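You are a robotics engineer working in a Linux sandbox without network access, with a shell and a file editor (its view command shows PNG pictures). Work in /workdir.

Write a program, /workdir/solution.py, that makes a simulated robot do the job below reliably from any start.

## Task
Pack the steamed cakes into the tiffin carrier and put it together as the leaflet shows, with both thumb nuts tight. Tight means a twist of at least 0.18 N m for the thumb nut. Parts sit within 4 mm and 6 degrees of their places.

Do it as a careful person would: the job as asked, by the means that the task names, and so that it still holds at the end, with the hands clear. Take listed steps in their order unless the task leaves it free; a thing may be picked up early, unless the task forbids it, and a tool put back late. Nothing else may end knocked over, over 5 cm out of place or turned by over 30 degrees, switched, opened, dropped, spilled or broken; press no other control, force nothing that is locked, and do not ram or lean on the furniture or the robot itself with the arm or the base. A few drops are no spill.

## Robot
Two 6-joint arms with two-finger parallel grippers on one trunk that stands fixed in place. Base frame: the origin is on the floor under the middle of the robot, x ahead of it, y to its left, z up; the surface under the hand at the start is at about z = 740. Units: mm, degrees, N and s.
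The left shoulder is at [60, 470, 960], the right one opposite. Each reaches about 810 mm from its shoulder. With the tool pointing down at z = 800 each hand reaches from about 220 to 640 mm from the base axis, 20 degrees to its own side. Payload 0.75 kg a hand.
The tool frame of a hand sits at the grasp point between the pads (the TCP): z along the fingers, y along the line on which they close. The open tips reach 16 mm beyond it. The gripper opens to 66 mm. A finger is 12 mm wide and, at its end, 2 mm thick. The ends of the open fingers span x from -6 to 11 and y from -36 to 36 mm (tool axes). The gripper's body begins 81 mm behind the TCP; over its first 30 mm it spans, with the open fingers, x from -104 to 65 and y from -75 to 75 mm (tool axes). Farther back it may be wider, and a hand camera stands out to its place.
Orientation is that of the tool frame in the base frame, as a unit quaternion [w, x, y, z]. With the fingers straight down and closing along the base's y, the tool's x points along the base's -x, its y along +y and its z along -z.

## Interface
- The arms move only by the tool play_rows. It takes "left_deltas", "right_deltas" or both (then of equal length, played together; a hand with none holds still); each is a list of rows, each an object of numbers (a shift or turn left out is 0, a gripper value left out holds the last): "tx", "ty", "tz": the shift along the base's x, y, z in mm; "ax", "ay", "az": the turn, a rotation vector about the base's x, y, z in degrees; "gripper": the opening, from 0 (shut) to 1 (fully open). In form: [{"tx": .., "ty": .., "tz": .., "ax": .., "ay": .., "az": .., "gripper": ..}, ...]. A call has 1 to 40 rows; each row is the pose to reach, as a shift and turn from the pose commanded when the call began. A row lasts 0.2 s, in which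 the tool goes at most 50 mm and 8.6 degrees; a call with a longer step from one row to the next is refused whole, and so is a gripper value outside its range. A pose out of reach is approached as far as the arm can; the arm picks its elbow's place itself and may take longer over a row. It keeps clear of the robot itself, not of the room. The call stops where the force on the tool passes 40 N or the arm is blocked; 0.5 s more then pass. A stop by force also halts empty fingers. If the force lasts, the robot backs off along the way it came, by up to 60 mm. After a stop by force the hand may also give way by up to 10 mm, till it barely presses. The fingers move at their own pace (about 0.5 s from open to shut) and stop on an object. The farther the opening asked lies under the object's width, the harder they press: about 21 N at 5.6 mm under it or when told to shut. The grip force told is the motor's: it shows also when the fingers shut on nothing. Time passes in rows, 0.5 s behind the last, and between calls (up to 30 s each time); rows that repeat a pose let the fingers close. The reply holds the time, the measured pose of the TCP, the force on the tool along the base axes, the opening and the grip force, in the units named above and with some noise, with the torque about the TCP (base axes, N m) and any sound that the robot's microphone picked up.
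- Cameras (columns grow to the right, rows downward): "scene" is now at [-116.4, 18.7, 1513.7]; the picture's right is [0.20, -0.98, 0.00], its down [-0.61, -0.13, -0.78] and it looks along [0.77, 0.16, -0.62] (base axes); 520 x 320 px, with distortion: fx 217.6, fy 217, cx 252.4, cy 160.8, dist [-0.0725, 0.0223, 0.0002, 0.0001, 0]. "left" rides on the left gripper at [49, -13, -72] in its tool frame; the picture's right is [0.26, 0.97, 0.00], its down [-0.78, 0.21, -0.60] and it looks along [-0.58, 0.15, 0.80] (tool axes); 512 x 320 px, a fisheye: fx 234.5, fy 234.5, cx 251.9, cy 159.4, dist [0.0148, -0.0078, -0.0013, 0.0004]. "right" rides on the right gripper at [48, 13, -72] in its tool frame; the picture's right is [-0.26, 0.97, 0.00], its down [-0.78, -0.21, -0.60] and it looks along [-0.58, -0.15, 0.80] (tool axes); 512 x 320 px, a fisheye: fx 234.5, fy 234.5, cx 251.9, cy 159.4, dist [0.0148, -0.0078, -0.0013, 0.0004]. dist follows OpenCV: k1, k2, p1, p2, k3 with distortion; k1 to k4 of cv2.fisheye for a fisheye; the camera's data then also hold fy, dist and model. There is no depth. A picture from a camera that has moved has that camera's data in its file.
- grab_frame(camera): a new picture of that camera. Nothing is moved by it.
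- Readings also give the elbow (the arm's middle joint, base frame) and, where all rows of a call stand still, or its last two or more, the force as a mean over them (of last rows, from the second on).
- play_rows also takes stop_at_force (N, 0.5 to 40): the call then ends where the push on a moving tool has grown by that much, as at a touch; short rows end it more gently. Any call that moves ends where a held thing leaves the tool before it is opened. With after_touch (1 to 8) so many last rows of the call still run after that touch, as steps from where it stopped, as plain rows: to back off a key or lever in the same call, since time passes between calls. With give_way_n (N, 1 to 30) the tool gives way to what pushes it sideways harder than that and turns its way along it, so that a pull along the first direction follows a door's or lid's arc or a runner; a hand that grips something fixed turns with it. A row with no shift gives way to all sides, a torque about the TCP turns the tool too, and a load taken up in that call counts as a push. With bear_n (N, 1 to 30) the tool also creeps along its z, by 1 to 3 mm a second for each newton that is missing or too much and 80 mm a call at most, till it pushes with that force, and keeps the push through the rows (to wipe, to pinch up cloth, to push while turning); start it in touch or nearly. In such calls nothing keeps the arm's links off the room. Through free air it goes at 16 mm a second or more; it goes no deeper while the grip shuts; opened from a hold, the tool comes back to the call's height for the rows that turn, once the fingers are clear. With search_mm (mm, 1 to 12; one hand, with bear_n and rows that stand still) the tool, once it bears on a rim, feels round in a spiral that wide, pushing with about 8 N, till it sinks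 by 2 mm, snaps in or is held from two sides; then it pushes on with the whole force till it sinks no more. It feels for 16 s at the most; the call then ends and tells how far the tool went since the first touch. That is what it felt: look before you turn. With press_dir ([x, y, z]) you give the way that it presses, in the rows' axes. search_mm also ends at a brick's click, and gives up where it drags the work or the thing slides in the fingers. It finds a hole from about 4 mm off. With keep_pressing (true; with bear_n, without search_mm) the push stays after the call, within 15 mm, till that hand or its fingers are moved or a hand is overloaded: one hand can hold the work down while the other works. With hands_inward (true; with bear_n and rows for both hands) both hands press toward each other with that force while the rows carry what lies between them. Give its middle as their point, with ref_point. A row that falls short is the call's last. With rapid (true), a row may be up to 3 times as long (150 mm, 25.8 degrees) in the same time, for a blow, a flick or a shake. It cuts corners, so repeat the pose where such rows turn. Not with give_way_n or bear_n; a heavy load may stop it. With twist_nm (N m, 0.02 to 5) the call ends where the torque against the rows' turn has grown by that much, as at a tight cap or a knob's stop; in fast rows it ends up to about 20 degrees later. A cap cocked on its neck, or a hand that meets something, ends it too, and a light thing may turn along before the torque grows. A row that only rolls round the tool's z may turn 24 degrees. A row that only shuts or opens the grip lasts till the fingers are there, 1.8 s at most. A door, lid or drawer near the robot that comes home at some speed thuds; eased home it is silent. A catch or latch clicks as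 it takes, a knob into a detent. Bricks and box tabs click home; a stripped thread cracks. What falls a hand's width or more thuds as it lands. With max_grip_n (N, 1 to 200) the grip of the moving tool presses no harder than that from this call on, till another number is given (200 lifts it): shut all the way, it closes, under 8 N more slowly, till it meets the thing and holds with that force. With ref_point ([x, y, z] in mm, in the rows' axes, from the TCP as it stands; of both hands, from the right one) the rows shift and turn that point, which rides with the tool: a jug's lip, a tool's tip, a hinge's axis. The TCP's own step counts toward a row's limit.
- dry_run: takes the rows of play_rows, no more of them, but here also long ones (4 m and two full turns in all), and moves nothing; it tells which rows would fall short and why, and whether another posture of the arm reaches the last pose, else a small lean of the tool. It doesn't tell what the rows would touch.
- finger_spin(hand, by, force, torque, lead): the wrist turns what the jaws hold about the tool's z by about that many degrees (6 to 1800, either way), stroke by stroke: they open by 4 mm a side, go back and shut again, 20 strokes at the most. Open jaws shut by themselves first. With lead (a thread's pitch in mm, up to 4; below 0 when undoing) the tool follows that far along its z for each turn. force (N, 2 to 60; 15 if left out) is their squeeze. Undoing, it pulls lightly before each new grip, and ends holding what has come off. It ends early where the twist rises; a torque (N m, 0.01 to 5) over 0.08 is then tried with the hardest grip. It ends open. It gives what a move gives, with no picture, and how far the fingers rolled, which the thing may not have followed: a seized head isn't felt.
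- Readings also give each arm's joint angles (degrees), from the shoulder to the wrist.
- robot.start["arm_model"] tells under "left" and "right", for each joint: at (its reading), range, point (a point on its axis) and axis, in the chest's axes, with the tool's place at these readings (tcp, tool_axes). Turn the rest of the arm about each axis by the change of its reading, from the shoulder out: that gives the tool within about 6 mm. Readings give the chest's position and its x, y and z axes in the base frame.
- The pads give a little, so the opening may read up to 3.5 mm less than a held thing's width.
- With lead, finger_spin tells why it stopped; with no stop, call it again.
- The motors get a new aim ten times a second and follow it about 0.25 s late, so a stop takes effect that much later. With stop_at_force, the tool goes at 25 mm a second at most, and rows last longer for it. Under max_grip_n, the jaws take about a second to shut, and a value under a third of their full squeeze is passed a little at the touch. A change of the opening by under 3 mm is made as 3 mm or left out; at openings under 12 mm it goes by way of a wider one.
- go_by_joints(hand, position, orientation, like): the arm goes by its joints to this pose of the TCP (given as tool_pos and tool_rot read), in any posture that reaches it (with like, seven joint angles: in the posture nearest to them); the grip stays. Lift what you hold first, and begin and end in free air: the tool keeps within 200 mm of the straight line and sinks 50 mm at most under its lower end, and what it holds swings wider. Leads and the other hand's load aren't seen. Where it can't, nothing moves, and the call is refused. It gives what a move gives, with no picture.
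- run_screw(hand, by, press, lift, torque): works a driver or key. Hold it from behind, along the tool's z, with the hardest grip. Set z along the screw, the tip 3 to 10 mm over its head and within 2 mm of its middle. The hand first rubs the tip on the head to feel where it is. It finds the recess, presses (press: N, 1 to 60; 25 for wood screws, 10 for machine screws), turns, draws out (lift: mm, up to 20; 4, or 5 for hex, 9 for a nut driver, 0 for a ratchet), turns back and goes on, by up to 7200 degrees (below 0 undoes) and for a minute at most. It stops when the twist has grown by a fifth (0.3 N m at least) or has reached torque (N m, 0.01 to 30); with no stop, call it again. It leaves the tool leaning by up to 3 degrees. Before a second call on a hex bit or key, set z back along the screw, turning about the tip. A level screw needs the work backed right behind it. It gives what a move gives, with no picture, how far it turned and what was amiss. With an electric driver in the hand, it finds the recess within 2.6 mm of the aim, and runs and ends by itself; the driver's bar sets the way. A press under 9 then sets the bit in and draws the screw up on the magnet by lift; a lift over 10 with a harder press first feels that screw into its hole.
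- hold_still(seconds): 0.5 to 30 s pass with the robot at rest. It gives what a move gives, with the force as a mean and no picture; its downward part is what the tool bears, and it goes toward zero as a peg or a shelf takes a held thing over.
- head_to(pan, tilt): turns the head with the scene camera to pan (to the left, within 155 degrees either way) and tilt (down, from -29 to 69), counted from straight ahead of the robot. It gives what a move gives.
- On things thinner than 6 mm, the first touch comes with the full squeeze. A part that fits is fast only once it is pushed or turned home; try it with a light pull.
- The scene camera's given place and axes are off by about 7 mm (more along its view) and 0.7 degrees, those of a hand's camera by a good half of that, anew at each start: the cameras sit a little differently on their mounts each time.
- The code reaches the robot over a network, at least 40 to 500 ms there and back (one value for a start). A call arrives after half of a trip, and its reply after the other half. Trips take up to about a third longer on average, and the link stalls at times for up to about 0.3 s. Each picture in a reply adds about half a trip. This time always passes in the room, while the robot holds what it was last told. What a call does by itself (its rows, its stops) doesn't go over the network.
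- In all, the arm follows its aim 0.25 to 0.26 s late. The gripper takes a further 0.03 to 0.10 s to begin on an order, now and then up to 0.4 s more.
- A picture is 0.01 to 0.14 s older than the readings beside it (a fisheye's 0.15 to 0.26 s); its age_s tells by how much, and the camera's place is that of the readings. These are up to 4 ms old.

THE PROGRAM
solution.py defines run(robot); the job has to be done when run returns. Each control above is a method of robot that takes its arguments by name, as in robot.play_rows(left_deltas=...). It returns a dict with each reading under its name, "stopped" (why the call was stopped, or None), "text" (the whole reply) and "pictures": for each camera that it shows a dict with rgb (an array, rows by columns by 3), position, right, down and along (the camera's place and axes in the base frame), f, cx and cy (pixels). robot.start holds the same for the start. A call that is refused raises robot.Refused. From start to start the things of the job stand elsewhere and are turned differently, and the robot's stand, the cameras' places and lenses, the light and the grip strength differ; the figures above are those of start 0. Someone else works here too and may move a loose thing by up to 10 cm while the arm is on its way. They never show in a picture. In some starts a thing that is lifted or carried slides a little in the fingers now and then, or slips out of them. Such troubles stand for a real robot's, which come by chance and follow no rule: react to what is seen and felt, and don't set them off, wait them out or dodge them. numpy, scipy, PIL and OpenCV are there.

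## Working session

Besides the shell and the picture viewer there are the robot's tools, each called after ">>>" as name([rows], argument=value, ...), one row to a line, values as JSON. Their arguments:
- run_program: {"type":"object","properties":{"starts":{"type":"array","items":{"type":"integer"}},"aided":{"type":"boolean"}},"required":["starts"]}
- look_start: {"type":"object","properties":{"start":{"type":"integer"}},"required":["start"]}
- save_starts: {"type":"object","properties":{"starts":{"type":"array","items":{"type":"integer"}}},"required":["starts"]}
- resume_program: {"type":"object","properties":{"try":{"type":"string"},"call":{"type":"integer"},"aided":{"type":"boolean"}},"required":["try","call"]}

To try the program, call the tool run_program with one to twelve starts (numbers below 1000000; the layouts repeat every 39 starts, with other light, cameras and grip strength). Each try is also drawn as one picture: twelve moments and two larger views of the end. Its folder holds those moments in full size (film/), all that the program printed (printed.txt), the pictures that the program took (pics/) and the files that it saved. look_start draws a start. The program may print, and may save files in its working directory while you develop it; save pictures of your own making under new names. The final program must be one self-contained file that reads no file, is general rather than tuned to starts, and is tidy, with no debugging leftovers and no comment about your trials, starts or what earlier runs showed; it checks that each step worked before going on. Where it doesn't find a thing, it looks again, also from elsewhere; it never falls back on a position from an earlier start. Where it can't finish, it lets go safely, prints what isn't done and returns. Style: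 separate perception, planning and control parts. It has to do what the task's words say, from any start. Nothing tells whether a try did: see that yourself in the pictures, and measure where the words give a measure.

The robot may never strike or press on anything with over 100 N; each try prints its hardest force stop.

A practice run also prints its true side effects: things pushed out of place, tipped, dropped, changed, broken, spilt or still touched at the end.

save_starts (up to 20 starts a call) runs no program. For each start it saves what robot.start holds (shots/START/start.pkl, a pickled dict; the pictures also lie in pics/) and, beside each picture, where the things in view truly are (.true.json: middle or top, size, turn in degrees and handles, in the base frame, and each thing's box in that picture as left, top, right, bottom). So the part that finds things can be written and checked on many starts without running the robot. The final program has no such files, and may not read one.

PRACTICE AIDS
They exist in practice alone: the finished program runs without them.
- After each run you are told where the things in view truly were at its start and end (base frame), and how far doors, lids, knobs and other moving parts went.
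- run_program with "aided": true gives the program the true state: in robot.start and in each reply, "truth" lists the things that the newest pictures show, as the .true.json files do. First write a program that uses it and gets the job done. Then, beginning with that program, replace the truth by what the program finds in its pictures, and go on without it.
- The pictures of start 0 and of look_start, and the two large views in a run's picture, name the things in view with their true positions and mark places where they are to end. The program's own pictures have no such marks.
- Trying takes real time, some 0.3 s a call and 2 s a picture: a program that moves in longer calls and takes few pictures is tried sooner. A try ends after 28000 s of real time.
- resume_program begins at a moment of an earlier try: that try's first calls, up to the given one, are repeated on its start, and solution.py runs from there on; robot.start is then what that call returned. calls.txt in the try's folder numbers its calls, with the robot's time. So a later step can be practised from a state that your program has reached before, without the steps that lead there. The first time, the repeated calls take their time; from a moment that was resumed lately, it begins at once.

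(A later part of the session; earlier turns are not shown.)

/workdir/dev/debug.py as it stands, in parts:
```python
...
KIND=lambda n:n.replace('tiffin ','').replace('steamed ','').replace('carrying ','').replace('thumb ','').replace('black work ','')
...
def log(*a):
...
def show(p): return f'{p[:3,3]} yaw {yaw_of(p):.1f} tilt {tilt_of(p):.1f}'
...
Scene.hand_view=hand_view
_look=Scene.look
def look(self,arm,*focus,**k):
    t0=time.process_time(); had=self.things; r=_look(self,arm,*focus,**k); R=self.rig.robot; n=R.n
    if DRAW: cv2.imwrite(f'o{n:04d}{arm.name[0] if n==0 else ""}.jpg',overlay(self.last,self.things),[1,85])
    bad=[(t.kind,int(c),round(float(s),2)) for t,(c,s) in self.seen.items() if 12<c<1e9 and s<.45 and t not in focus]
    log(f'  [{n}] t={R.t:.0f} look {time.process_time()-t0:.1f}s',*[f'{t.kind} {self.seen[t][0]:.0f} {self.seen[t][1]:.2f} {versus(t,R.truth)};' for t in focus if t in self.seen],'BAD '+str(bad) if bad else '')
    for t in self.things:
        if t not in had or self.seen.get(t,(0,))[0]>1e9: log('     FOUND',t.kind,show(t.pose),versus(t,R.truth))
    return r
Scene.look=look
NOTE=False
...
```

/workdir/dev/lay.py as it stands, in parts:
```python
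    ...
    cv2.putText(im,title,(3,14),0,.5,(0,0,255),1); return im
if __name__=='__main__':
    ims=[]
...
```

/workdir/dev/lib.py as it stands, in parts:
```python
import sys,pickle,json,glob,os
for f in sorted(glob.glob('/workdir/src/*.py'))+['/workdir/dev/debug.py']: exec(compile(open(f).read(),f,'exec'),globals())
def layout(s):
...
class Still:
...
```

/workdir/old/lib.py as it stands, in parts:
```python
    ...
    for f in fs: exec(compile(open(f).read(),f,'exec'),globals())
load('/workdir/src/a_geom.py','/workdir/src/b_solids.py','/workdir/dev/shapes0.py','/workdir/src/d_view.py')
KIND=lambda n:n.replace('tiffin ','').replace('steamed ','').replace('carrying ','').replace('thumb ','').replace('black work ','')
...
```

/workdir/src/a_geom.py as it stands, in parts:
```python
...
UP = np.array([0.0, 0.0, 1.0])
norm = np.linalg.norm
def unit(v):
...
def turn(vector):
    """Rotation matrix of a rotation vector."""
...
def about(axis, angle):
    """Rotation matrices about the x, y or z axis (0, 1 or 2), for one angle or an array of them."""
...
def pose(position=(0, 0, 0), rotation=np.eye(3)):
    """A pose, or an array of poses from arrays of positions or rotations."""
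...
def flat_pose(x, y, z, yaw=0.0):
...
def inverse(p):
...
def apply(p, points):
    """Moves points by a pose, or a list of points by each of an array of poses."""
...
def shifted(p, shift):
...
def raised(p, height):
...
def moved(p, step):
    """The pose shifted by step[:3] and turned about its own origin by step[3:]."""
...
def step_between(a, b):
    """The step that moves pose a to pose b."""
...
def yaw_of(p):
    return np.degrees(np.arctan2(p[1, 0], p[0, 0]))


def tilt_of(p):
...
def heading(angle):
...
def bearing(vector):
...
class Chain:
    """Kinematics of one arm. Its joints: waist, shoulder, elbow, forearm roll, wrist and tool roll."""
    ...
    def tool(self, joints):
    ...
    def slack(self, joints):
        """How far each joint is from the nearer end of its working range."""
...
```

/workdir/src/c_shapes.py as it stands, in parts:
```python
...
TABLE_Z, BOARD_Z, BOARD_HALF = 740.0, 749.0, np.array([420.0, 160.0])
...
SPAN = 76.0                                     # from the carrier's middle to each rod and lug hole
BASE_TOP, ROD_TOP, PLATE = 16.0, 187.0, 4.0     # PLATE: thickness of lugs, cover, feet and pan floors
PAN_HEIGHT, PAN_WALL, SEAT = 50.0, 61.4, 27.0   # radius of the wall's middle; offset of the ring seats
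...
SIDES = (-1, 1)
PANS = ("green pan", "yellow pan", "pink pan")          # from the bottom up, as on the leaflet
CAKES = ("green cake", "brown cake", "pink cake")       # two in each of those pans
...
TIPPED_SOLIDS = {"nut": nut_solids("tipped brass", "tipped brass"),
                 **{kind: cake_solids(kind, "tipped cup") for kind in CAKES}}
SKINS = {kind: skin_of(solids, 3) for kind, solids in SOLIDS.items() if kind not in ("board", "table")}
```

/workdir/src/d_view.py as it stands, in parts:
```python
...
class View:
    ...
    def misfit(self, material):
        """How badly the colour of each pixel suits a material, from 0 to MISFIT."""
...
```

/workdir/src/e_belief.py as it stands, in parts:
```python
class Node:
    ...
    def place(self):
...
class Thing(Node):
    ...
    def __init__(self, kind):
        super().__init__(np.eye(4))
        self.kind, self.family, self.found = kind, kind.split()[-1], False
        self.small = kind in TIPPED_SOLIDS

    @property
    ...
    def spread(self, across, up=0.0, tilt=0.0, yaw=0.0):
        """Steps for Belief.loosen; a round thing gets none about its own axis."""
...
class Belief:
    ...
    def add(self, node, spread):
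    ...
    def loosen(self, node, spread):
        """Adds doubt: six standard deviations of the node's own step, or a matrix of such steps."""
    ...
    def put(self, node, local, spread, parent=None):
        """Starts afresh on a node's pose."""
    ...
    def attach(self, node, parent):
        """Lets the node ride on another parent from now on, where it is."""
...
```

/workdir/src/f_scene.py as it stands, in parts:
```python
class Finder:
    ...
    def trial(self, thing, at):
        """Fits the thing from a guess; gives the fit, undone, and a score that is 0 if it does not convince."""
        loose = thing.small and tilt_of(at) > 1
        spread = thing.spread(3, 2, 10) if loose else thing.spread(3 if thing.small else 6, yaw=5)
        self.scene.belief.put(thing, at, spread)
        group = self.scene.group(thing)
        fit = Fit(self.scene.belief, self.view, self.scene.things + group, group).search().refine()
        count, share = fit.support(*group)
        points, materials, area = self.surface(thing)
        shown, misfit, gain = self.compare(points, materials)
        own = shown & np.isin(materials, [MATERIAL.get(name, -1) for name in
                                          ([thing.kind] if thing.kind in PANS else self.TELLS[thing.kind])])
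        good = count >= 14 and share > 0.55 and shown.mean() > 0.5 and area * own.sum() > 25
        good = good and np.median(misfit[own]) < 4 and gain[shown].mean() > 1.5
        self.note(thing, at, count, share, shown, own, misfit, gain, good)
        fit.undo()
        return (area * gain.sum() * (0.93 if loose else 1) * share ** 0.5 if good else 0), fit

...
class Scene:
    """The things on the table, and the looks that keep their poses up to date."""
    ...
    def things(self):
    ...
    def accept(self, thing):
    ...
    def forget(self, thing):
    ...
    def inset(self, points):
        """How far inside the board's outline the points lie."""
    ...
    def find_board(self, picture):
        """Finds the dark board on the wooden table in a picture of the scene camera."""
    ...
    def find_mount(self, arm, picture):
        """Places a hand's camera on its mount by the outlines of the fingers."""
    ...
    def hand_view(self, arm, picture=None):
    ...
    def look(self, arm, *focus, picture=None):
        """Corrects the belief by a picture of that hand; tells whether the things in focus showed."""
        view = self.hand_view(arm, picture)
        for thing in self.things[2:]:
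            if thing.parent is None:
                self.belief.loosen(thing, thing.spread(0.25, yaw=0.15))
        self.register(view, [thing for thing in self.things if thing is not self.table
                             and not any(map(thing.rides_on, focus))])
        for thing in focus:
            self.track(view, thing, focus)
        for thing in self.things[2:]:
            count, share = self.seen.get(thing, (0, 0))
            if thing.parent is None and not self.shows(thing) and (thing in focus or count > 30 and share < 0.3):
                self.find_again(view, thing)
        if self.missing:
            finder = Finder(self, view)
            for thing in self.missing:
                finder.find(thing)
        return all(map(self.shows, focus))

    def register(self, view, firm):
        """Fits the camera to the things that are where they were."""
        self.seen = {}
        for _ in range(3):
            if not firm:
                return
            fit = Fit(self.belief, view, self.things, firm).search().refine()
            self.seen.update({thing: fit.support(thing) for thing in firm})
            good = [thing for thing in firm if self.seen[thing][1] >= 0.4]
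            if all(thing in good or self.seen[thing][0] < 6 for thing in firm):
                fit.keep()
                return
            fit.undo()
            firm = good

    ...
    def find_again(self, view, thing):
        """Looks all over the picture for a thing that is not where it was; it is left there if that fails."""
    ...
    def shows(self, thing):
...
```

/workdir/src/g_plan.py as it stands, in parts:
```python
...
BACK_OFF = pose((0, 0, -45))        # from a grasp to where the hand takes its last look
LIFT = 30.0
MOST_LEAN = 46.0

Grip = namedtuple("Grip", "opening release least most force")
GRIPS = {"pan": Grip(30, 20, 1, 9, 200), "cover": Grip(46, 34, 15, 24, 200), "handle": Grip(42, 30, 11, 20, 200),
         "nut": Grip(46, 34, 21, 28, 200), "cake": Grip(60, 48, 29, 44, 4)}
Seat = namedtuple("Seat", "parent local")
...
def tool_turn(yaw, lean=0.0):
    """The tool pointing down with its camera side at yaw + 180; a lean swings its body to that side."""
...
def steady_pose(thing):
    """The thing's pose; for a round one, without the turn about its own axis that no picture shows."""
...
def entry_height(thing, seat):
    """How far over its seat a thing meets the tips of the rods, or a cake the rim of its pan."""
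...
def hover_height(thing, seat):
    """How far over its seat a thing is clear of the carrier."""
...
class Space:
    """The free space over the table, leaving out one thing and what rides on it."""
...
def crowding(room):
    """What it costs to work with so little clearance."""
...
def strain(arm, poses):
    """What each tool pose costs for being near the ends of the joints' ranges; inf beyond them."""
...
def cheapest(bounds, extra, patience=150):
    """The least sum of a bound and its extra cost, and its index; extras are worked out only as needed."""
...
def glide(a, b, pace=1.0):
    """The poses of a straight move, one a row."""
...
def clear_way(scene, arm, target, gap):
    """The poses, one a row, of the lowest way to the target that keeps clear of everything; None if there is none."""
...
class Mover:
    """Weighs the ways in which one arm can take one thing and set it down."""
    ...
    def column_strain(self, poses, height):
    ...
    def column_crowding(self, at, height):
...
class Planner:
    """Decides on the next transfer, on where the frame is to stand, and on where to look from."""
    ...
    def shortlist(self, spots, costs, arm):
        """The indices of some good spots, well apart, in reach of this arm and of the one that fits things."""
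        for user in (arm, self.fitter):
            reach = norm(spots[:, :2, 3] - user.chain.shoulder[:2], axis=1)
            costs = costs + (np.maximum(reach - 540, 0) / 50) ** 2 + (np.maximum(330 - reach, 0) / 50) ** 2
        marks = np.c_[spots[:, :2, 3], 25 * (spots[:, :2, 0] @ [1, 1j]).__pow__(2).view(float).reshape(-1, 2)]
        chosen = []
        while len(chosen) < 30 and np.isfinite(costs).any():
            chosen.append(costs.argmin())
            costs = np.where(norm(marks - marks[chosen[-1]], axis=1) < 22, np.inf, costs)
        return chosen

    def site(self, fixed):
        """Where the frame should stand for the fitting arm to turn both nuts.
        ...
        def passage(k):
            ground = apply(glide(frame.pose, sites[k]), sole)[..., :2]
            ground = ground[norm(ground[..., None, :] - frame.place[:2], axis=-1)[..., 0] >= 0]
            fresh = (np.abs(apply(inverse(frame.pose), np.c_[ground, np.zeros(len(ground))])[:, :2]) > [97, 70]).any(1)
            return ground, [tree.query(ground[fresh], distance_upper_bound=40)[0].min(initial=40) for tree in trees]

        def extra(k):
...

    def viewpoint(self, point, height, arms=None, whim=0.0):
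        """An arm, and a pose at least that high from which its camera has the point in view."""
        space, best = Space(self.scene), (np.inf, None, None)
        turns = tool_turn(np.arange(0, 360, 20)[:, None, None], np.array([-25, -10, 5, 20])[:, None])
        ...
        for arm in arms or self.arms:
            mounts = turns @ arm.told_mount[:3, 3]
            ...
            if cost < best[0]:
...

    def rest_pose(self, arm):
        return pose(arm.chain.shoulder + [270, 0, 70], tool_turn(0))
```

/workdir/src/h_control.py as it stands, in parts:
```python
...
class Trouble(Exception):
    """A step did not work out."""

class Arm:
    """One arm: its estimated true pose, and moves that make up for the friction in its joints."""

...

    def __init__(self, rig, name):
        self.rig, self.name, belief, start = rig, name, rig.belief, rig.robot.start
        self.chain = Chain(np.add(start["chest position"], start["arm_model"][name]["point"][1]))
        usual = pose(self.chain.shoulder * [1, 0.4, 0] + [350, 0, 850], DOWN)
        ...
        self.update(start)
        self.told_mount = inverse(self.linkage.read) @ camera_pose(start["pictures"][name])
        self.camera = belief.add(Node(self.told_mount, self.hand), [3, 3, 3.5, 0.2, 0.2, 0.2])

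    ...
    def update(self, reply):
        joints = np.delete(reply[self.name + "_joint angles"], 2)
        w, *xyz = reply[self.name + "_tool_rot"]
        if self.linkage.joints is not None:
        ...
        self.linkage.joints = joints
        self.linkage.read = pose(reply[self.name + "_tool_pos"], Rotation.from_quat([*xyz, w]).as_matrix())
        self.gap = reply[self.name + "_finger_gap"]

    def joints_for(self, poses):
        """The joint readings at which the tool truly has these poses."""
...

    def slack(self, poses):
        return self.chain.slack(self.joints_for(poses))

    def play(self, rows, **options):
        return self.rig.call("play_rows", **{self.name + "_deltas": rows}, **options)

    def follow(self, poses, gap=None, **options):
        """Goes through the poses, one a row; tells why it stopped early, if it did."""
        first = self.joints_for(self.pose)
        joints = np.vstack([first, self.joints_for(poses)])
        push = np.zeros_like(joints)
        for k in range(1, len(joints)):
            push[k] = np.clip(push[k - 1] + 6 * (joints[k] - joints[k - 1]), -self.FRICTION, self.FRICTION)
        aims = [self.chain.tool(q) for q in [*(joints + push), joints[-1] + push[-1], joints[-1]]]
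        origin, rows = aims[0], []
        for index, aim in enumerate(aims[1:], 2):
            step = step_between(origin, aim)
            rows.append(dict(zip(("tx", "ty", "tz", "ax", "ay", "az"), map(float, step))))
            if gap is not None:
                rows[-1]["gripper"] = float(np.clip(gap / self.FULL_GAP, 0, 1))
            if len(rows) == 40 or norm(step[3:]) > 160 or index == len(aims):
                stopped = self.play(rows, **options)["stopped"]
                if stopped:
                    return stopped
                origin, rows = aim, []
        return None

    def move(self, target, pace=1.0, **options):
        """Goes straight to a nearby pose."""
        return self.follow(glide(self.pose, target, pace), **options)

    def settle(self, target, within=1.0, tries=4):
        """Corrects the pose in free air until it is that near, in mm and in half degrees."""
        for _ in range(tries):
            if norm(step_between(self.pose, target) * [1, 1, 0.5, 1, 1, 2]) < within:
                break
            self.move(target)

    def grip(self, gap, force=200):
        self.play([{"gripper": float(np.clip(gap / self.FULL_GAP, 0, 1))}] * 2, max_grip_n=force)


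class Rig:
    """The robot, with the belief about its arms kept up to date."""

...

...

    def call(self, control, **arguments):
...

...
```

```bash
cd /workdir && python3 - <<'E'
p='src/a_geom.py'; s=open(p).read()
s=s.replace("np.arctan2(p[1, 0], p[0, 0])","np.arctan2(p[..., 1, 0], p[..., 0, 0])")
open(p,'w').write(s)
p='src/g_plan.py'; s=open(p).read()
s=s.replace("25 * (spots[:, :2, 0] @ [1, 1j]).__pow__(2).view(float).reshape(-1, 2)]","25 * heading(2 * yaw_of(spots))]")
s=s.replace('''            ground = apply(glide(frame.pose, sites[k]), sole)[..., :2]
            ground = ground[norm(ground[..., None, :] - frame.place[:2], axis=-1)[..., 0] >= 0]
            fresh = (np.abs(apply(inverse(frame.pose), np.c_[ground, np.zeros(len(ground))])[:, :2]) > [97, 70]).any(1)
            return ground, [tree.query(ground[fresh], distance_upper_bound=40)[0].min(initial=40) for tree in trees]
''','''            ground = apply(glide(frame.pose, sites[k]), sole).reshape(-1, 3)
            fresh = ground[(np.abs(apply(inverse(frame.pose), ground)[:, :2]) > [97, 70]).any(1), :2]
            return ground[:, :2], [tree.query(fresh, distance_upper_bound=40)[0].min(initial=40) for tree in trees]
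''')
s=s.replace('''    def rest_pose(self, arm):''','''    def stroke(self, nut):
        """The tool's pose at the start of the longest clear stroke that screws the nut down, and its angle."""
        arm, space = self.fitter, Space(self.scene, nut)
        middle = pose(nut.place + NUT_GRASP_HEIGHT * UP, tool_turn(bearing(nut.place - arm.chain.shoulder)))
        rolls = np.arange(-150, 151, 10)
        poses = middle @ pose(rotation=about(2, rolls))
        room = space.room(arm, raised(poses, -1), GRIPS["nut"].release)
        clear = room >= min(3.5, np.median(room))
        runs = [list(run) for ok, run in itertools.groupby(range(len(rolls)), clear.__getitem__) if ok]
        longest = max(runs, key=len)
        return poses[longest[0]], rolls[longest[-1]] - rolls[longest[0]]

    def rest_pose(self, arm):''')
s=s.replace('''LIFT = 30.0
''','''LIFT = 30.0
NUT_GRASP_HEIGHT = 21.5
''')
open(p,'w').write(s)

p='src/e_belief.py'; s=open(p).read()
s=s.replace('''        self.small = kind in TIPPED_SOLIDS
''','''        self.small, self.failures = kind in TIPPED_SOLIDS, 0
''')
open(p,'w').write(s)

p='src/f_scene.py'; s=open(p).read()
s=s.replace('''        good = count >= 14 and share > 0.55 and shown.mean() > 0.5 and area * own.sum() > 25
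        good = good and np.median(misfit[own]) < 4 and gain[shown].mean() > 1.5
''','''        least_share, least_gain = (0.68, 2.5) if thing.small else (0.55, 1.5)
        good = count >= 14 and share > least_share and shown.mean() > 0.5 and area * own.sum() > 25
        good = good and np.median(misfit[own]) < 4 and gain[shown].mean() > least_gain
        good = good and apply(inverse(self.scene.board.pose), thing.place)[1] < BOARD_HALF[1] + 35
''')
s=s.replace('''    def register(self, view, firm):''','''    def inspect(self, arm, thing):
        """A close look that also questions which way up a small thing lies; tells whether the thing showed."""
        view = self.hand_view(arm)
        shown = self.correct(view, [thing])
        if thing.small and self.seen[thing][0] < np.inf and (tilt_of(thing.pose) > 1 or self.inset(thing.place) < 15):
            self.find_again(view, thing)
        return shown or self.shows(thing)

    def register(self, view, firm):''')
s=s.replace('''        view = self.hand_view(arm, picture)
        for thing in self.things[2:]:
            if thing.parent is None:
                self.belief.loosen''','''        return self.correct(self.hand_view(arm, picture), focus)

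    def correct(self, view, focus):
        for thing in self.things[2:]:
            if thing.parent is None:
                self.belief.loosen''')
open(p,'w').write(s)

p='src/h_control.py'; s=open(p).read()
a=s.index('    def slack(self, poses):'); b=s.index('class Rig:')
s=s[:a]+'''    def play(self, rows, **options):
        return self.rig.call("play_rows", **{self.name + "_deltas": rows}, **options)

    def follow(self, poses, gap=None):
        """Goes through the poses, one a row, pushing each joint a little ahead the way it moves."""
        joints = self.joints_for(np.concatenate([[self.pose], poses]))
        push = np.zeros_like(joints)
        for k in range(1, len(joints)):
            push[k] = np.clip(push[k - 1] + 6 * (joints[k] - joints[k - 1]), -self.FRICTION, self.FRICTION)
        aims = self.chain.tool(np.vstack([joints + push, joints[-1] + push[-1], joints[-1]]))
        origin, rows = aims[0], []
        for index, aim in enumerate(aims[1:], 2):
            step = step_between(origin, aim)
            rows.append(row(step) if gap is None else {**row(step), "gripper": gap / self.FULL_GAP})
            if len(rows) == 40 or norm(step[3:]) > 160 or index == len(aims):
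                stopped = self.play(rows)["stopped"]
                if stopped:
                    raise Trouble(f"the {self.name} arm was stopped: {stopped}")
                origin, rows = aim, []

    def move(self, target, pace=1.0):
        """Goes straight to a nearby pose."""
        self.follow(glide(self.pose, target, pace))

    def miss(self, target):
        """How far the tool is from a pose, in mm, with the height counting less and a degree as 1.5 mm."""
        return norm(step_between(self.pose, target) * [1, 1, 0.3, 0.7, 0.7, 1.5])

    def settle(self, target, within, tries=4):
        """Comes down on a pose again and again, so that friction acts the same each time, until it is that near."""
        for attempt in range(tries):
            if attempt and self.miss(target) < within:
                break
            joints = self.chain.joints(target)
            back = self.chain.joints(raised(target, 9)) - joints
            back = np.where(back < -0.05, -1, 1) * np.maximum(np.abs(back), 0.45)
            above = glide(self.pose, self.chain.tool(joints + back), 0.7)
            self.follow(np.concatenate([above, self.chain.tool(joints + np.multiply.outer([1, 0.5, 0], back))]))

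    def roll(self, angle, step=23, **options):
        """Turns the last joint alone; tells why it stopped early, if it did."""
        count = int(np.ceil(abs(angle) / step))
        for chunk in np.array_split(np.arange(count), int(max(abs(angle) // 165, count // 40)) + 1):
            axis = self.linkage.read[:3, 2] * angle / count
            stopped = self.play([row(np.r_[0, 0, 0, axis * (k + 1)]) for k in range(len(chunk))], **options)["stopped"]
            if stopped:
                return stopped
        return None

    def grip(self, gap, force=200):
        self.play([{"gripper": gap / self.FULL_GAP}] * 2, max_grip_n=force)


'''+s[b:]
s=s.replace('''class Arm:''','''def row(step):
    return dict(zip(("tx", "ty", "tz", "ax", "ay", "az"), map(float, step)))


class Arm:''')
open(p,'w').write(s)
E
cat > src/i_skills.py <<'E'


class Hands:
    """The skills: looking for things, taking them, setting them down, and turning the nuts."""

    def __init__(self, rig, scene, planner):
        self.rig, self.scene, self.planner, self.belief = rig, scene, planner, rig.belief

    def go(self, arm, target, gap=None):
        """Takes a clear way to a pose, after the other arm has made room."""
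        other = self.rig.other(arm)
        if abs(other.pose[1, 3] - target[1, 3]) < 330 or abs(other.pose[1, 3]) < 330 and other.pose[2, 3] < 970:
            self.rest(other)
        self.travel(arm, target, gap)

    def travel(self, arm, target, gap=None):
        way = clear_way(self.scene, arm, target, max(gap or 0, arm.gap))
        if way is None:
            raise Trouble(f"there is no clear way for the {arm.name} arm")
        arm.follow(way, gap)

    def rest(self, arm):
        if arm.miss(self.planner.rest_pose(arm)) > 40:
            self.travel(arm, self.planner.rest_pose(arm))

    def view(self, point, *focus, height=985, arms=None, whim=0.0):
        """Looks at a point from above; tells whether the things in focus showed."""
        arm, at = self.planner.viewpoint(point, height, arms, whim)
        if arm is None:
            return False
        self.go(arm, at)
        return self.scene.look(arm, *focus)

    def survey(self):
        """Looks the board over with both hands."""
        for arm, places in zip(self.rig.arms, ((-70, -310), (130, 340))):
            for x in places:
                self.view(apply(self.scene.board.pose, (x, 0, 0)), height=1000, arms=[arm])

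    def search(self, wanted):
        """Looks from more and more places, first where the wanted things last were, until one of them is found."""
        grid = itertools.product((-450, -300, -150, 0, 150, 300, 450), (-110, 100), [0])
        points = apply(self.scene.board.pose, list(grid))
        last = wanted[0].place
        if last.any():
            points = [last, *sorted(points, key=lambda point: norm(point - last))]
        for whim in (1, 5):
            for point in points:
                if any(thing.found for thing in wanted):
                    return
                self.view(point, whim=whim, arms=[arm for arm in self.rig.arms if arm.held is None])
        raise Trouble(f"a {wanted[0].kind} is nowhere to be seen")

    def take(self, arm, thing, grasp):
        """Grips a thing with the tool at that pose in its frame; tells False if it was not as planned for."""
        grip, planned = GRIPS[thing.family], steady_pose(thing) @ grasp
        self.go(arm, planned @ BACK_OFF, grip.opening)
        self.belief.loosen(thing, thing.spread(1.5, yaw=1) if thing.parent is None else thing.spread(0.3))
        if not self.scene.inspect(arm, thing):
            self.scene.forget(thing)
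            raise Trouble(f"the {thing.kind} is not where it was")
        target = steady_pose(thing) @ grasp
        change = step_between(planned, target)
        if norm(change[:3]) > 14 or norm(change[3:]) > 9:
            return False
        arm.follow(np.concatenate([glide(arm.pose, target @ pose((0, 0, -30)), 0.5),
                                   glide(target @ pose((0, 0, -30)), target, 0.4)]))
        for _ in range(2):
            if arm.miss(target) > 1.6:
                arm.move(target)
        arm.grip(0, grip.force)
        if not grip.least < arm.gap < grip.most:
            arm.grip(grip.opening)
            arm.move(arm.pose @ BACK_OFF, 0.5)
            raise Trouble(f"the fingers missed the {thing.kind}")
        if thing.small:
            thing.local = pose(thing.local[:3, 3], thing.local @ inverse(thing.pose) @ target @ inverse(self.unspun(grasp)))
        self.belief.attach(thing, arm.hand)
        self.belief.loosen(thing, thing.spread(1.2, 1.2, 2, 2))
        arm.held = thing
        return True

    @staticmethod
    def unspun(grasp):
        """The same grasp of a round thing, in a frame whose y runs along the closing of the fingers."""
        return pose(rotation=about(2, 90 - bearing(grasp[:3, 1]))) @ grasp

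    def pick(self, transfer, thing):
        arm = transfer.arm
        if self.take(arm, thing, transfer.grasp):
            arm.move(raised(arm.pose, LIFT), 0.5)
            self.check_hold(arm)

    def check_hold(self, arm, *others):
        """Makes sure by feel and by eye that the thing is still in the fingers, and finds how it sits there."""
        thing = arm.held
        if arm.gap < GRIPS[thing.family].least:
            raise Trouble(f"the {thing.kind} slipped out")
        self.belief.loosen(thing, thing.spread(0.2, 0.2, 0.3, 0.3))
        self.scene.look(arm, *others, thing)
        for other in others:
            if not self.scene.shows(other):
                raise Trouble(f"the {other.kind} is not where it was")

    def aim(self, arm, goal, height):
        """The tool pose that puts the held thing that high over a goal."""
        return raised(goal, height) @ inverse(arm.held.local)

    def release(self, arm, parent=None):
        thing = arm.held
        arm.grip(GRIPS[thing.family].release)
        self.belief.attach(thing, parent)
        arm.held = None

    def withdraw(self, arm, height):
        arm.move(raised(arm.pose, height), 0.5)

    def set_down(self, transfer, thing):
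        """Parks the held thing on the board."""
        arm, goal = transfer.arm, transfer.goal
        self.go(arm, self.aim(arm, goal, LIFT))
        self.check_hold(arm)
        if not np.isfinite(strain(arm, self.aim(arm, goal, 0))) or arm.miss(self.aim(arm, goal, LIFT)) > 25:
            return
        arm.move(self.aim(arm, goal, 5), 0.4)
        arm.move(self.aim(arm, goal, 0.5), 0.15)
        self.release(arm)
        lying = tilt_of(goal) > 45
        at = thing.pose if lying else flat_pose(*thing.place[:2], BOARD_Z, yaw_of(thing.pose))
        self.belief.put(thing, at, thing.spread(4, 2, 10) if lying else thing.spread(3, yaw=2))
        self.withdraw(arm, 45)
        if not self.scene.inspect(arm, thing):
            self.scene.forget(thing)

    def fit(self, transfer, thing):
        """Brings the held thing to its seat and lets go."""
        arm, seat = transfer.arm, transfer.seat
        local = inverse(seat.parent.pose) @ transfer.goal
        entry, hover = entry_height(thing, seat), hover_height(thing, seat)

        def aim(height):
            return self.aim(arm, seat.parent.pose @ local, height)

        def look_at(height):
            self.check_hold(arm, self.scene.frame)
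            return arm.miss(aim(height)) < 20 and np.isfinite(strain(arm, aim(height)))

        self.go(arm, aim(hover))
        if not look_at(hover):
            return
        if thing.family == "cake":
            arm.settle(aim(entry + 6), 1.2, 2)
            if not look_at(entry + 6):
                return
            arm.move(aim(12), 0.4)
            look_at(12)
            if arm.miss(aim(12)) > 1.2:
                arm.settle(aim(10), 1, 2)
            arm.move(aim(1), 0.15)
        else:
            arm.follow(np.concatenate([glide(arm.pose, aim(hover - 5), 0.5), glide(aim(hover - 5), aim(entry + 7), 0.4)]))
            self.thread(arm, aim, entry, look_at)
            if thing.family != "nut":
                arm.move(aim(5), 0.3)
                look_at(5)
                arm.move(aim(0), 0.15)
        self.release(arm, seat.parent)
        if thing.family != "nut":
            self.belief.put(thing, local, thing.spread(1.2, 1, 1.5, 0.7), seat.parent)
            self.withdraw(arm, 40)

    def thread(self, arm, aim, entry, look_at):
        """Gets the holes of the held thing over the tips of the rods."""
        depth = 5 if arm.held.family == "nut" else 9
        for attempt in range(6):
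            if not look_at(entry + 7):
                raise Trouble(f"the {arm.held.kind} shifted in the fingers")
            wobble = np.r_[self.planner.rng.normal(0, 0.5 * (attempt > 1), 2), 0]
            arm.settle(shifted(aim(entry + 4), wobble), 0.55)
            target = shifted(aim(entry - depth), wobble)
            arm.move(target, 0.12)
            short = arm.pose[2, 3] - target[2, 3]
            look_at(entry - depth)
            self.note(arm, aim(entry - depth), short)
            miss = step_between(aim(entry - depth), arm.pose)
            if miss[2] < 0.55 * depth and norm(miss[3:5]) < 2.2:
                return
            self.withdraw(arm, entry + 8 - (arm.pose[2, 3] - aim(0)[2, 3]))
        raise Trouble(f"the {arm.held.kind} does not go on the rods")

    def note(self, *details):
        pass

    def haul(self, pan, site):
        """Slides the frame to a site by the pan that sits on it."""
        arm, frame = self.rig.left, self.scene.frame
        grasp = self.planner.haul_grasp(pan, site)
        if grasp is None:
            raise Trouble("the frame is out of reach")
        local = pan.local
        if not self.take(arm, pan, grasp):
            return
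        for _ in range(6):
            step = step_between(frame.pose, site)
            length = max(norm(step[:3]) / 80, norm(step[3:]) / 20)
            if length < 0.1:
                break
            way = glide(frame.pose, moved(frame.pose, step / max(length, 1)), 0.3)
            self.belief.attach(frame, arm.hand)
            try:
                arm.follow(raised(way, 2.5) @ local @ inverse(pan.local))
            finally:
                self.belief.put(frame, flat_pose(*frame.place[:2], BOARD_Z, yaw_of(frame.pose)), frame.spread(3, yaw=3))
            self.check_hold(arm, frame)
        arm.move(self.aim(arm, frame.pose @ local, 0), 0.15)
        self.release(arm, frame)
        self.belief.put(pan, local, pan.spread(1.2, 1, 1.5, 0.7), frame)
        self.withdraw(arm, 40)
        self.scene.look(arm, frame, pan)

    def centre_on(self, arm, nut):
        """Looks at the nut on its rod and brings the open fingers to the start of a stroke; gives its angle."""
        self.belief.loosen(nut, nut.spread(0.3, 1.5))
        if not self.scene.look(arm, self.scene.frame, nut):
            raise Trouble("the nut does not show on its rod")
        start, angle = self.planner.stroke(nut)
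        back = arm.joints_for(start)[5] - arm.linkage.joints[5]
        arm.roll(back * arm.chain.sign[5])
        if arm.miss(start) > 1.2:
            arm.settle(start, 0.8, 2)
        return angle

    def screw(self, nut, seat):
        """Runs a nut down its rod, stroke by stroke, and tightens it."""
        arm, release = self.rig.left, GRIPS["nut"].release
        for _ in range(60):
            angle = self.centre_on(arm, nut)
            arm.grip(0, 12)
            stopped = arm.roll(angle, twist_nm=0.15)
            self.note_stroke(arm, nut, seat, angle, stopped)
            if stopped and nut.local[2, 3] - seat.local[2, 3] < 1.5:
                break
            arm.grip(release)
        else:
            raise Trouble("the nut does not run down")
        self.tighten(arm, nut, seat)
        arm.grip(release)
        self.withdraw(arm, 50)

    def tighten(self, arm, nut, seat):
        for _ in range(3):
            arm.grip(GRIPS["nut"].release)
            angle = self.centre_on(arm, nut)
            arm.grip(0)
            stopped = arm.roll(min(angle, 100), 2.5, twist_nm=0.26)
            self.note_stroke(arm, nut, seat, angle, stopped)

    def note_stroke(self, *details):
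        pass

    def recover(self):
        """After a trouble: notes what has left the fingers, and backs the hands away a little."""
        for arm in self.rig.arms:
            thing = arm.held
            if thing is not None:
                arm.grip(0, GRIPS[thing.family].force)
                if arm.gap < GRIPS[thing.family].least:
                    arm.held = None
                    self.scene.forget(thing)
                    arm.grip(GRIPS[thing.family].release)


# ======================================================================================
# The job
# ======================================================================================

class Job:
    """The steps of the leaflet, each checked before the next."""

    def __init__(self, robot):
        self.rig = Rig(robot)
        self.scene = Scene(self.rig)
        self.planner = Planner(self.scene)
        self.hands = Hands(self.rig, self.scene, self.planner)
        self.fitted = []

    def steps(self):
        """What is to be done, in words and as a function."""
        frame, scene = self.scene.frame, self.scene
        yield "find the things", self.find_things
        for level, (pan, cake) in enumerate(zip(PANS, CAKES)):
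            seat = Seat(frame, pose((BASE_TOP + level * PAN_HEIGHT) * UP))
            yield f"put the {pan} on the frame", functools.partial(self.install, pan, seat)
            tray = next(thing for thing in scene.stock if thing.kind == pan)
            if level == 0:
                yield "bring the frame within reach", functools.partial(self.bring_near, tray)
            for side in SIDES:
                seat = Seat(tray, pose((side * SEAT, 0, PLATE)))
                yield f"put a {cake} in the {pan}", functools.partial(self.install, cake, seat)
        top = BASE_TOP + len(PANS) * PAN_HEIGHT
        for level, kind in enumerate(("cover", "handle")):
            yield f"put the {kind} on", functools.partial(self.install, kind, Seat(frame, pose((top + level * PLATE) * UP)))
        for side in SIDES:
            seat = Seat(frame, pose((side * SPAN, 0, top + 2 * PLATE)))
            yield "screw a thumb nut on tight", functools.partial(self.install, "nut", seat)

    def find_things(self):
        start = self.rig.robot.start
        picture = start["pictures"]["scene"]
        for pan in (10, 30, -10, 0):
            if self.scene.find_board(picture):
                break
            self.rig.call("head_to", pan=pan, tilt=45)
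            picture = self.rig.picture("scene")
        else:
            raise Trouble("the work board is nowhere to be seen")
        for arm in self.rig.arms:
            self.scene.find_mount(arm, start["pictures"][arm.name])
        for arm in self.rig.arms:
            self.scene.look(arm, picture=start["pictures"][arm.name])
        self.hands.survey()
        for thing in self.scene.missing:
            self.hands.search([thing])

    def persist(self, attempt, tries):
        """Repeats an attempt until it tells that the step is done."""
        last = Trouble("too many tries")
        for _ in range(tries):
            try:
                if attempt():
                    return
            except (Trouble, self.rig.robot.Refused) as trouble:
                print(f"Trying again: {trouble}")
                last = trouble
                self.hands.recover()
        raise Trouble(last)

    def next_thing(self, kind):
        """The thing of that kind that is in hand, or else nearest to the fitting arm."""
        loose = [thing for thing in self.scene.stock if thing.kind == kind and thing not in self.fitted]
        self.hands.search(loose)
        return min((thing for thing in loose if thing.found),
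                   key=lambda thing: (thing.parent is None, norm(thing.place - self.rig.left.chain.shoulder)))

    def advance(self, thing, seat=None, keep_out=np.zeros((0, 2))):
        """Picks the thing up, or puts it down if it is in hand."""
        transfer = self.planner.transfer(thing, seat, keep_out)
        if transfer is None:
            raise Trouble(f"no hand can move the {thing.kind}")
        if transfer.arm.held is None:
            self.hands.pick(transfer, thing)
        elif transfer.seat is None:
            self.hands.set_down(transfer, thing)
        else:
            self.hands.fit(transfer, thing)

    def install(self, kind, seat):
        def attempt():
            thing = self.next_thing(kind)
            if thing.parent is not seat.parent:
                self.advance(thing, seat)
                return False
            if kind == "nut":
                self.hands.screw(thing, seat)
            if not self.sits_right(thing, seat):
                self.rig.belief.attach(thing, None)
                raise Trouble(f"the {kind} does not sit right")
            self.fitted.append(thing)
            return True

        self.persist(attempt, 24)

    def sits_right(self, thing, seat):
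        shown = self.scene.look(self.rig.left, self.scene.frame, thing)
        shown = shown or self.hands.view(thing.place, self.scene.frame, thing, arms=[self.rig.left])
        return shown and norm(thing.local[:3, 3] - seat.local[:3, 3]) < 3.5 and tilt_of(thing.local) < 5

    def bring_near(self, pan):
        """Slides the frame to where the wrist can turn upright over both rods, clearing the way first."""
        fixed = []

        def attempt():
            held = [arm.held for arm in self.rig.arms if arm.held]
            if not held:
                self.site, self.blockers, self.ground = self.planner.site(fixed)
            if norm(step_between(self.scene.frame.pose, self.site)) < 1:
                return True
            for thing in held or self.blockers:
                if not held and self.planner.transfer(thing, keep_out=self.ground) is None:
                    fixed.append(thing)
                else:
                    self.advance(thing, keep_out=self.ground)
                return False
            self.hands.haul(pan, self.site)
            return False

        self.persist(attempt, 24)

    def finish(self):
        for arm in self.rig.arms:
            self.hands.rest(arm)


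def run(robot):
    job = Job(robot)
    steps = list(job.steps())
    for index, (words, step) in enumerate(steps):
        try:
            step()
        except (Trouble, robot.Refused) as trouble:
            print(f"Stopped: {trouble}. Not done: " + "; ".join(words for words, _ in steps[index:]) + ".")
            break
    job.finish()
E
python3 - <<'E'
p='/workdir/src/g_plan.py'; s=open(p).read()
s=s.replace('''    def viewpoint(self''','''    def haul_grasp(self, pan, site):
        """The grasp of the pan on the frame with which the frame is best slid to the site."""
        arm, space = self.fitter, Space(self.scene, pan)
        mover = Mover(space, arm, pan, self.rng)
        beside = Space(self.scene, self.scene.frame)
        poses = np.array([moved(self.scene.frame.pose, share * step_between(self.scene.frame.pose, site))
                          for share in np.linspace(0, 1, 6)]) @ pan.local @ mover.takes[:, None]
        bounds = mover.take_costs + mover.column_strain(poses, 40).max(1) + mover.fit_costs.clip(0, 3)
        _, index = cheapest(bounds, lambda g: crowding(beside.room(arm, poses[g], GRIPS["pan"].release).min())
                            + mover.column_crowding(pan.pose @ mover.takes[g], 60))
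        return None if index is None else mover.takes[index]

    def viewpoint(self''')
open(p,'w').write(s)
E
cat > dev/fake.py <<'E'
# offline test of the planner with a kinematic robot and perfect perception
from lib import *
import lib, traceback
lib.DRAW=False
class Fake:
    class Refused(Exception): pass
    def __init__(s,n):
        s.start=Still(n).start; s.t=0; s.n=0; s.truth=None
        s.chain={k:Chain(np.add(s.start['chest position'],s.start['arm_model'][k]['point'][1])) for k in('left','right')}
        s.at={k:s.chain[k].tool(np.delete(s.start[k+'_joint angles'],2)) for k in s.chain}; s.gap={k:66 for k in s.chain}
    def reply(s):
        r=dict(stopped=None,time_s=s.t)
        for k in s.chain:
            q=s.chain[k].joints(s.at[k]); x=Rotation.from_matrix(s.at[k][:3,:3]).as_quat()
            r.update({k+'_joint angles':np.insert(q,2,0),k+'_tool_pos':s.at[k][:3,3],k+'_tool_rot':[x[3],*x[:3]],k+'_finger_gap':s.gap[k]})
        return r
    def play_rows(s,left_deltas=None,right_deltas=None,**o):
        k='left' if left_deltas else 'right'; rows=left_deltas or right_deltas; a=prev=s.at[k]; s.n+=1
        assert 0<len(rows)<=40
        for r in rows:
            p=moved(a,np.array([r.get(x,0) for x in('tx','ty','tz','ax','ay','az')])); d=step_between(prev,p)
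            roll=norm(d[:3])<1e-6 and abs(abs(unit(d[3:])@p[:3,2])-1)<1e-4
            if norm(d[:3])>50 or norm(d[3:])>(24 if roll else 8.6): raise s.Refused(f'step {d}')
            q=s.chain[k].joints(p)
            if s.chain[k].slack(q).min()<-4: log('    SLACK',k,q)
            prev=p
            if 'gripper' in r: s.gap[k]=r['gripper']*66 or s.width
        s.at[k]=prev; s.t+=.2*len(rows)+.8
        return s.reply()
def setup(n):
    R=Fake(n); job=Job(R); sc=job.scene; used=[]
    for t in sc.stock:
        if t.kind=='table': continue
        x=next(x for x in layout(n) if KIND(x['name'])==t.kind and x['centre'] not in used); used.append(x['centre'])
        c=np.array(x['centre'],float)
        if t.kind=='board': at=flat_pose(c[0],c[1],749,x['yaw'])
        else:
            rot=about(2,x['yaw'])
            if x['tilt']>5 and t.small:
                l=apply(inverse(sc.board.pose),c); k=np.argmax(np.abs(l[:2])-BOARD_HALF); out=sc.board.pose[:3,k]*np.sign(l[k])
                rot=turn(np.cross(UP,out)*x['tilt'])
            at=pose(c,rot)@pose((0,0,-SKINS[t.kind][:,2].max()/2))
            if x['tilt']<=5: at[2,3]=sc.ground(at[:3,3])
        job.rig.belief.put(t,at,np.zeros(6)); sc.accept(t)
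    job.find_things=lambda: job.hands.survey()
    def look(arm,*f,**k): R.t+=.8; sc.seen={t:(100,1) for t in f}; return True
    sc.look=look; sc.inspect=look
    tk=job.hands.take
    def take(arm,thing,grasp): g=GRIPS[thing.family]; R.width=(g.least+g.most)/2; return tk(arm,thing,grasp)
    job.hands.take=take
    def screw(nut,seat):
        nut.local=seat.local; st,ang=job.planner.stroke(nut); log('   stroke',ang,strain(job.rig.left,st)); job.hands.withdraw(job.rig.left,50)
    job.hands.screw=screw
    return R,job
if __name__=='__main__':
    args=[a for a in sys.argv[1:] if a!='-v']; lib.LOUD='-v' in sys.argv
    for n in map(int,args) if args else range(39):
        t0=time.time(); R,job=setup(n); HIST.clear()
        try:
            for words,step in job.steps(): log(words); step()
            job.finish(); res='ok'
        except Trouble as e: res=f'FAIL {words}: {e}'
        print(n,res,f'robot {R.t:.0f}s cpu {time.time()-t0:.0f}s',' '.join(HIST),flush=True)
E
cat >> dev/debug.py <<'E'
HIST=[]
SHORT=lambda t:''.join(w[0] for w in t.kind.split()) if ' ' in t.kind else t.kind[:3]
def wrapm(cls,name,after=None,before=None):
    f=getattr(cls,name)
    def g(self,*a,**k):
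        if before: before(self,*a,**k)
        t0=time.process_time(); r=f(self,*a,**k)
        if after: after(self,r,time.process_time()-t0,*a,**k)
        return r
    setattr(cls,name,g)
def _tr(self,r,dt,thing,seat=None,keep_out=None):
    if r is None: log('  PLAN none',thing.kind); return
    at=steady_pose(thing)@r.grasp; to=r.goal@(r.grasp if r.arm.held or not thing.small else Hands.unspun(r.grasp))
    log(f'  PLAN {thing.kind} {show(thing.pose)} {r.arm.name} {"held" if r.arm.held else "pick"} -> {"seat" if r.seat else "park"} {show(r.goal)} cost {r.cost:.1f} lean {180-tilt_of(at):.0f}>{180-tilt_of(to):.0f} ({dt:.1f}s)')
    if r.arm.held and (not r.seat or r.cost>8): HIST.append(f'{SHORT(thing)}{"" if r.seat else "/"+r.arm.name[0]}:{r.cost:.0f}')
wrapm(Planner,'transfer',_tr)
def _si(self,r,dt,fixed):
    d=step_between(self.scene.frame.pose,r[0]); reach=norm(apply(r[0],[(s*SPAN,0,0) for s in SIDES])[:,:2]-self.fitter.chain.shoulder[:2],axis=1)
    log(f'  SITE {show(r[0])} move {d[[0,1,5]]} reach {reach} blockers {[t.kind for t in r[1]]} ({dt:.1f}s)')
    if not r[1]: HIST.append(f'haul({d[0]:.0f},{d[1]:.0f},{d[5]:.0f})' if d.any() and norm(d)>1 else f'reach{reach.max():.0f}')
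wrapm(Planner,'site',_si)
def _n(self,arm,target,short): log(f'   THREAD {arm.held.kind} short {short:.1f} miss {step_between(target,arm.pose)} rel {show(inverse(self.scene.frame.pose)@arm.held.pose)} F {self.rig.reply.get(arm.name+"_ft_force")}')
Hands.note=_n
def _ns(self,arm,nut,seat,angle,stopped): log(f'   STROKE {angle} nut {nut.local[:3,3]-seat.local[:3,3]} q6 {arm.linkage.joints[5]} T {self.rig.reply.get("left_torque")} F {self.rig.reply.get("left_ft_force")} gap {arm.gap} frame {show(self.scene.frame.pose)} {stopped}')
Hands.note_stroke=_ns
wrapm(Arm,'settle',lambda self,r,dt,target,*a,**k: log('   settled',step_between(target,self.pose)))
E
python3 - <<'E'
p='/workdir/dev/debug.py'; s=open(p).read()
s=s.replace("_look=Scene.look\ndef look(self,arm,*focus,**k):\n    t0=time.process_time(); had=self.things; r=_look(self,arm,*focus,**k)","_look=Scene.correct\ndef look(self,view,focus):\n    t0=time.process_time(); had=self.things; r=_look(self,view,focus)")
s=s.replace('''{arm.name[0] if n==0 else ""}''','').replace("Scene.look=look","Scene.correct=look")
open(p,'w').write(s)
E
cd dev && timeout 500 python3 fake.py -v 0
```

```text
find the things
put the green pan on the frame
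  PLAN green pan [575. 403. 749.] yaw -90.0 tilt 0.0 left pick -> seat [550. 185. 765.] yaw -90.0 tilt 0.0 cost 3.1 lean 30>30 (0.1s)
  PLAN green pan [575. 403. 779.] yaw -90.0 tilt 0.0 left held -> seat [550. 185. 765.] yaw -90.0 tilt 0.0 cost 1.4 lean 30>30 (0.0s)
   settled [-0.  0.  0. -0. -0.  0.]
   THREAD green pan short 0.0 miss [ 0. -0.  0. -0.  0.  0.] rel [  0.   0. 132.] yaw -0.0 tilt 0.0 F None
bring the frame within reach
  SITE [565. 395. 749.] yaw -90.0 tilt 0.0 move [ 15. 210.   0.] reach [504.9 527. ] blockers [] (0.4s)
  SITE [565. 395. 749.] yaw -90.0 tilt 0.0 move [0. 0. 0.] reach [504.9 527. ] blockers [] (0.0s)
put a green cake in the green pan
  PLAN green cake [410. 596. 749.] yaw 114.0 tilt 0.0 left pick -> seat [565. 422. 769.] yaw -60.0 tilt 0.0 cost 6.8 lean 22>22 (0.9s)
  PLAN green cake [410. 596. 779.] yaw 75.0 tilt 0.0 left held -> seat [565. 422. 769.] yaw -60.0 tilt 0.0 cost 6.4 lean 22>22 (0.2s)
   settled [ 0. -0. -0. -0. -0. -0.]
put a green cake in the green pan
  PLAN green cake [ 519. -180.  749.] yaw -94.0 tilt 0.0 right pick -> park [375.   74.9 749. ] yaw -90.0 tilt 0.0 cost 9.8 lean 22>22 (0.2s)
  PLAN green cake [ 519. -180.  779.] yaw -105.0 tilt 0.0 right held -> park [375.   74.9 749. ] yaw -90.0 tilt 0.0 cost 9.1 lean 22>22 (0.0s)
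  PLAN green cake [375.   74.9 749. ] yaw -90.0 tilt 0.0 left pick -> seat [565. 368. 769.] yaw 120.0 tilt 0.0 cost 6.5 lean 22>22 (0.8s)
  PLAN green cake [375.   74.9 779. ] yaw 165.0 tilt 0.0 left held -> seat [565. 368. 769.] yaw 120.0 tilt 0.0 cost 6.6 lean 22>22 (0.2s)
   settled [-0.  0.  0.  0.  0.  0.]
put the yellow pan on the frame
  PLAN yellow pan [575. -33. 749.] yaw -90.0 tilt 0.0 left pick -> seat [565. 395. 815.] yaw -90.0 tilt 0.0 cost 10.4 lean 42>42 (0.0s)
  PLAN yellow pan [575. -33. 779.] yaw -90.0 tilt 0.0 left held -> seat [565. 395. 815.] yaw -90.0 tilt 0.0 cost 2.8 lean 42>42 (0.0s)
   settled [-0. -0. -0.  0. -0. -0.]
   THREAD yellow pan short 0.0 miss [-0. -0.  0. -0.  0.  0.] rel [  0.  -0. 132.] yaw -0.0 tilt 0.0 F None
put a brown cake in the yellow pan
  PLAN brown cake [531. 554. 749.] yaw -176.0 tilt 0.0 left pick -> seat [565. 422. 819.] yaw 90.0 tilt 0.0 cost 4.1 lean 0>0 (0.7s)
  PLAN brown cake [531. 554. 779.] yaw 150.0 tilt 0.0 left held -> seat [565. 422. 819.] yaw 90.0 tilt 0.0 cost 4.0 lean 0>0 (0.2s)
   settled [ 0.  0.  0.  0. -0.  0.]
put a brown cake in the yellow pan
  PLAN brown cake [ 610. -229.  749.] yaw 92.0 tilt 0.0 right pick -> park [375.   74.9 749. ] yaw -90.0 tilt 0.0 cost 10.2 lean 22>22 (0.1s)
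  PLAN brown cake [ 610. -229.  779.] yaw -135.0 tilt 0.0 right held -> park [375.   74.9 749. ] yaw -90.0 tilt 0.0 cost 9.5 lean 22>22 (0.0s)
  PLAN brown cake [375.   74.9 749. ] yaw -90.0 tilt 0.0 left pick -> seat [565. 368. 819.] yaw -90.0 tilt 0.0 cost 4.3 lean 0>0 (0.7s)
  PLAN brown cake [375.   74.9 779. ] yaw -0.0 tilt 0.0 left held -> seat [565. 368. 819.] yaw -90.0 tilt 0.0 cost 4.4 lean 0>0 (0.2s)
   settled [-0.  0. -0.  0.  0. -0.]
put the pink pan on the frame
  PLAN pink pan [393. 426. 749.] yaw 6.0 tilt 0.0 left pick -> seat [565. 395. 865.] yaw 90.0 tilt 0.0 cost 1.4 lean 30>30 (0.2s)
  PLAN pink pan [393. 426. 779.] yaw 6.0 tilt 0.0 left held -> seat [565. 395. 865.] yaw -90.0 tilt 0.0 cost 1.0 lean 30>30 (0.0s)
   settled [ 0. -0. -0. -0. -0.  0.]
   THREAD pink pan short -0.0 miss [ 0. -0. -0.  0.  0.  0.] rel [  0.   0. 132.] yaw 0.0 tilt 0.0 F None
put a pink cake in the pink pan
  PLAN pink cake [623. 565. 749.] yaw -167.0 tilt 0.0 left pick -> seat [565. 422. 869.] yaw -80.0 tilt 0.0 cost 5.2 lean 11>11 (0.5s)
  PLAN pink cake [623. 565. 779.] yaw 135.0 tilt 0.0 left held -> seat [565. 422. 869.] yaw -80.0 tilt 0.0 cost 4.3 lean 11>11 (0.1s)
   settled [ 0.  0. -0. -0. -0. -0.]
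put a pink cake in the pink pan
  PLAN pink cake [ 349. -166.  749.] yaw 43.0 tilt 0.0 left pick -> seat [565. 368. 869.] yaw 100.0 tilt 0.0 cost 12.2 lean 33>33 (0.2s)
  PLAN pink cake [ 349. -166.  779.] yaw 105.0 tilt 0.0 left held -> seat [565. 368. 869.] yaw 100.0 tilt 0.0 cost 5.1 lean 33>33 (0.1s)
   settled [0. 0. 0. 0. 0. 0.]
put the cover on
  PLAN cover [417. -33. 749.] yaw -90.0 tilt 0.0 left pick -> seat [565. 395. 915.] yaw 90.0 tilt 0.0 cost 5.6 lean 24>24 (0.2s)
  PLAN cover [417. -33. 779.] yaw -90.0 tilt 0.0 left held -> seat [565. 395. 915.] yaw -90.0 tilt 0.0 cost 2.4 lean 24>24 (0.0s)
   settled [ 0.  0.  0. -0. -0.  0.]
   THREAD cover short 0.0 miss [-0. -0.  0.  0.  0.  0.] rel [  0.  -0. 178.] yaw 0.0 tilt 0.0 F None
put the handle on
  PLAN handle [437. 185. 749.] yaw -90.0 tilt 0.0 left pick -> seat [565. 395. 919.] yaw 90.0 tilt 0.0 cost 1.0 lean 22>22 (0.1s)
  PLAN handle [437. 185. 779.] yaw -90.0 tilt 0.0 left held -> seat [565. 395. 919.] yaw -90.0 tilt 0.0 cost 0.6 lean 22>22 (0.0s)
   settled [-0.  0.  0.  0. -0.  0.]
   THREAD handle short 0.0 miss [ 0. -0.  0. -0. -0.  0.] rel [  0.   0. 178.] yaw 0.0 tilt 0.0 F None
screw a thumb nut on tight
  PLAN nut [380. 147. 749.] yaw -90.0 tilt 0.0 left pick -> seat [565. 471. 923.] yaw 100.0 tilt 0.0 cost 5.9 lean 0>0 (0.2s)
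  PLAN nut [380. 147. 779.] yaw 0.0 tilt 0.0 left held -> seat [565. 471. 923.] yaw 100.0 tilt 0.0 cost 3.3 lean 0>0 (0.1s)
   settled [-0. -0. -0.  0.  0. -0.]
   THREAD nut short -0.0 miss [ 0.  0. -0.  0. -0. -0.] rel [-76.   0. 182.] yaw -170.0 tilt 0.0 F None
   stroke 160 0.0
screw a thumb nut on tight
  PLAN nut [328.6 102.  742. ] yaw -0.0 tilt 20.0 left pick -> park [364.9  95.  749. ] yaw 0.0 tilt 0.0 cost 14.5 lean 20>0 (0.4s)
  PLAN nut [328.6 102.  772. ] yaw 0.0 tilt 20.0 left held -> seat [565. 319. 923.] yaw 90.0 tilt 0.0 cost 3.5 lean 20>0 (0.1s)
   settled [-0.  0.  0.  0.  0.  0.]
   THREAD nut short 0.0 miss [-0. -0.  0.  0.  0.  0.] rel [ 76.  -0. 182.] yaw -180.0 tilt 0.0 F None
   stroke 90 0.029999999999999985
0 ok robot 576s cpu 8s haul(15,210,0) reach527 gc/r:9 bc/r:10
```

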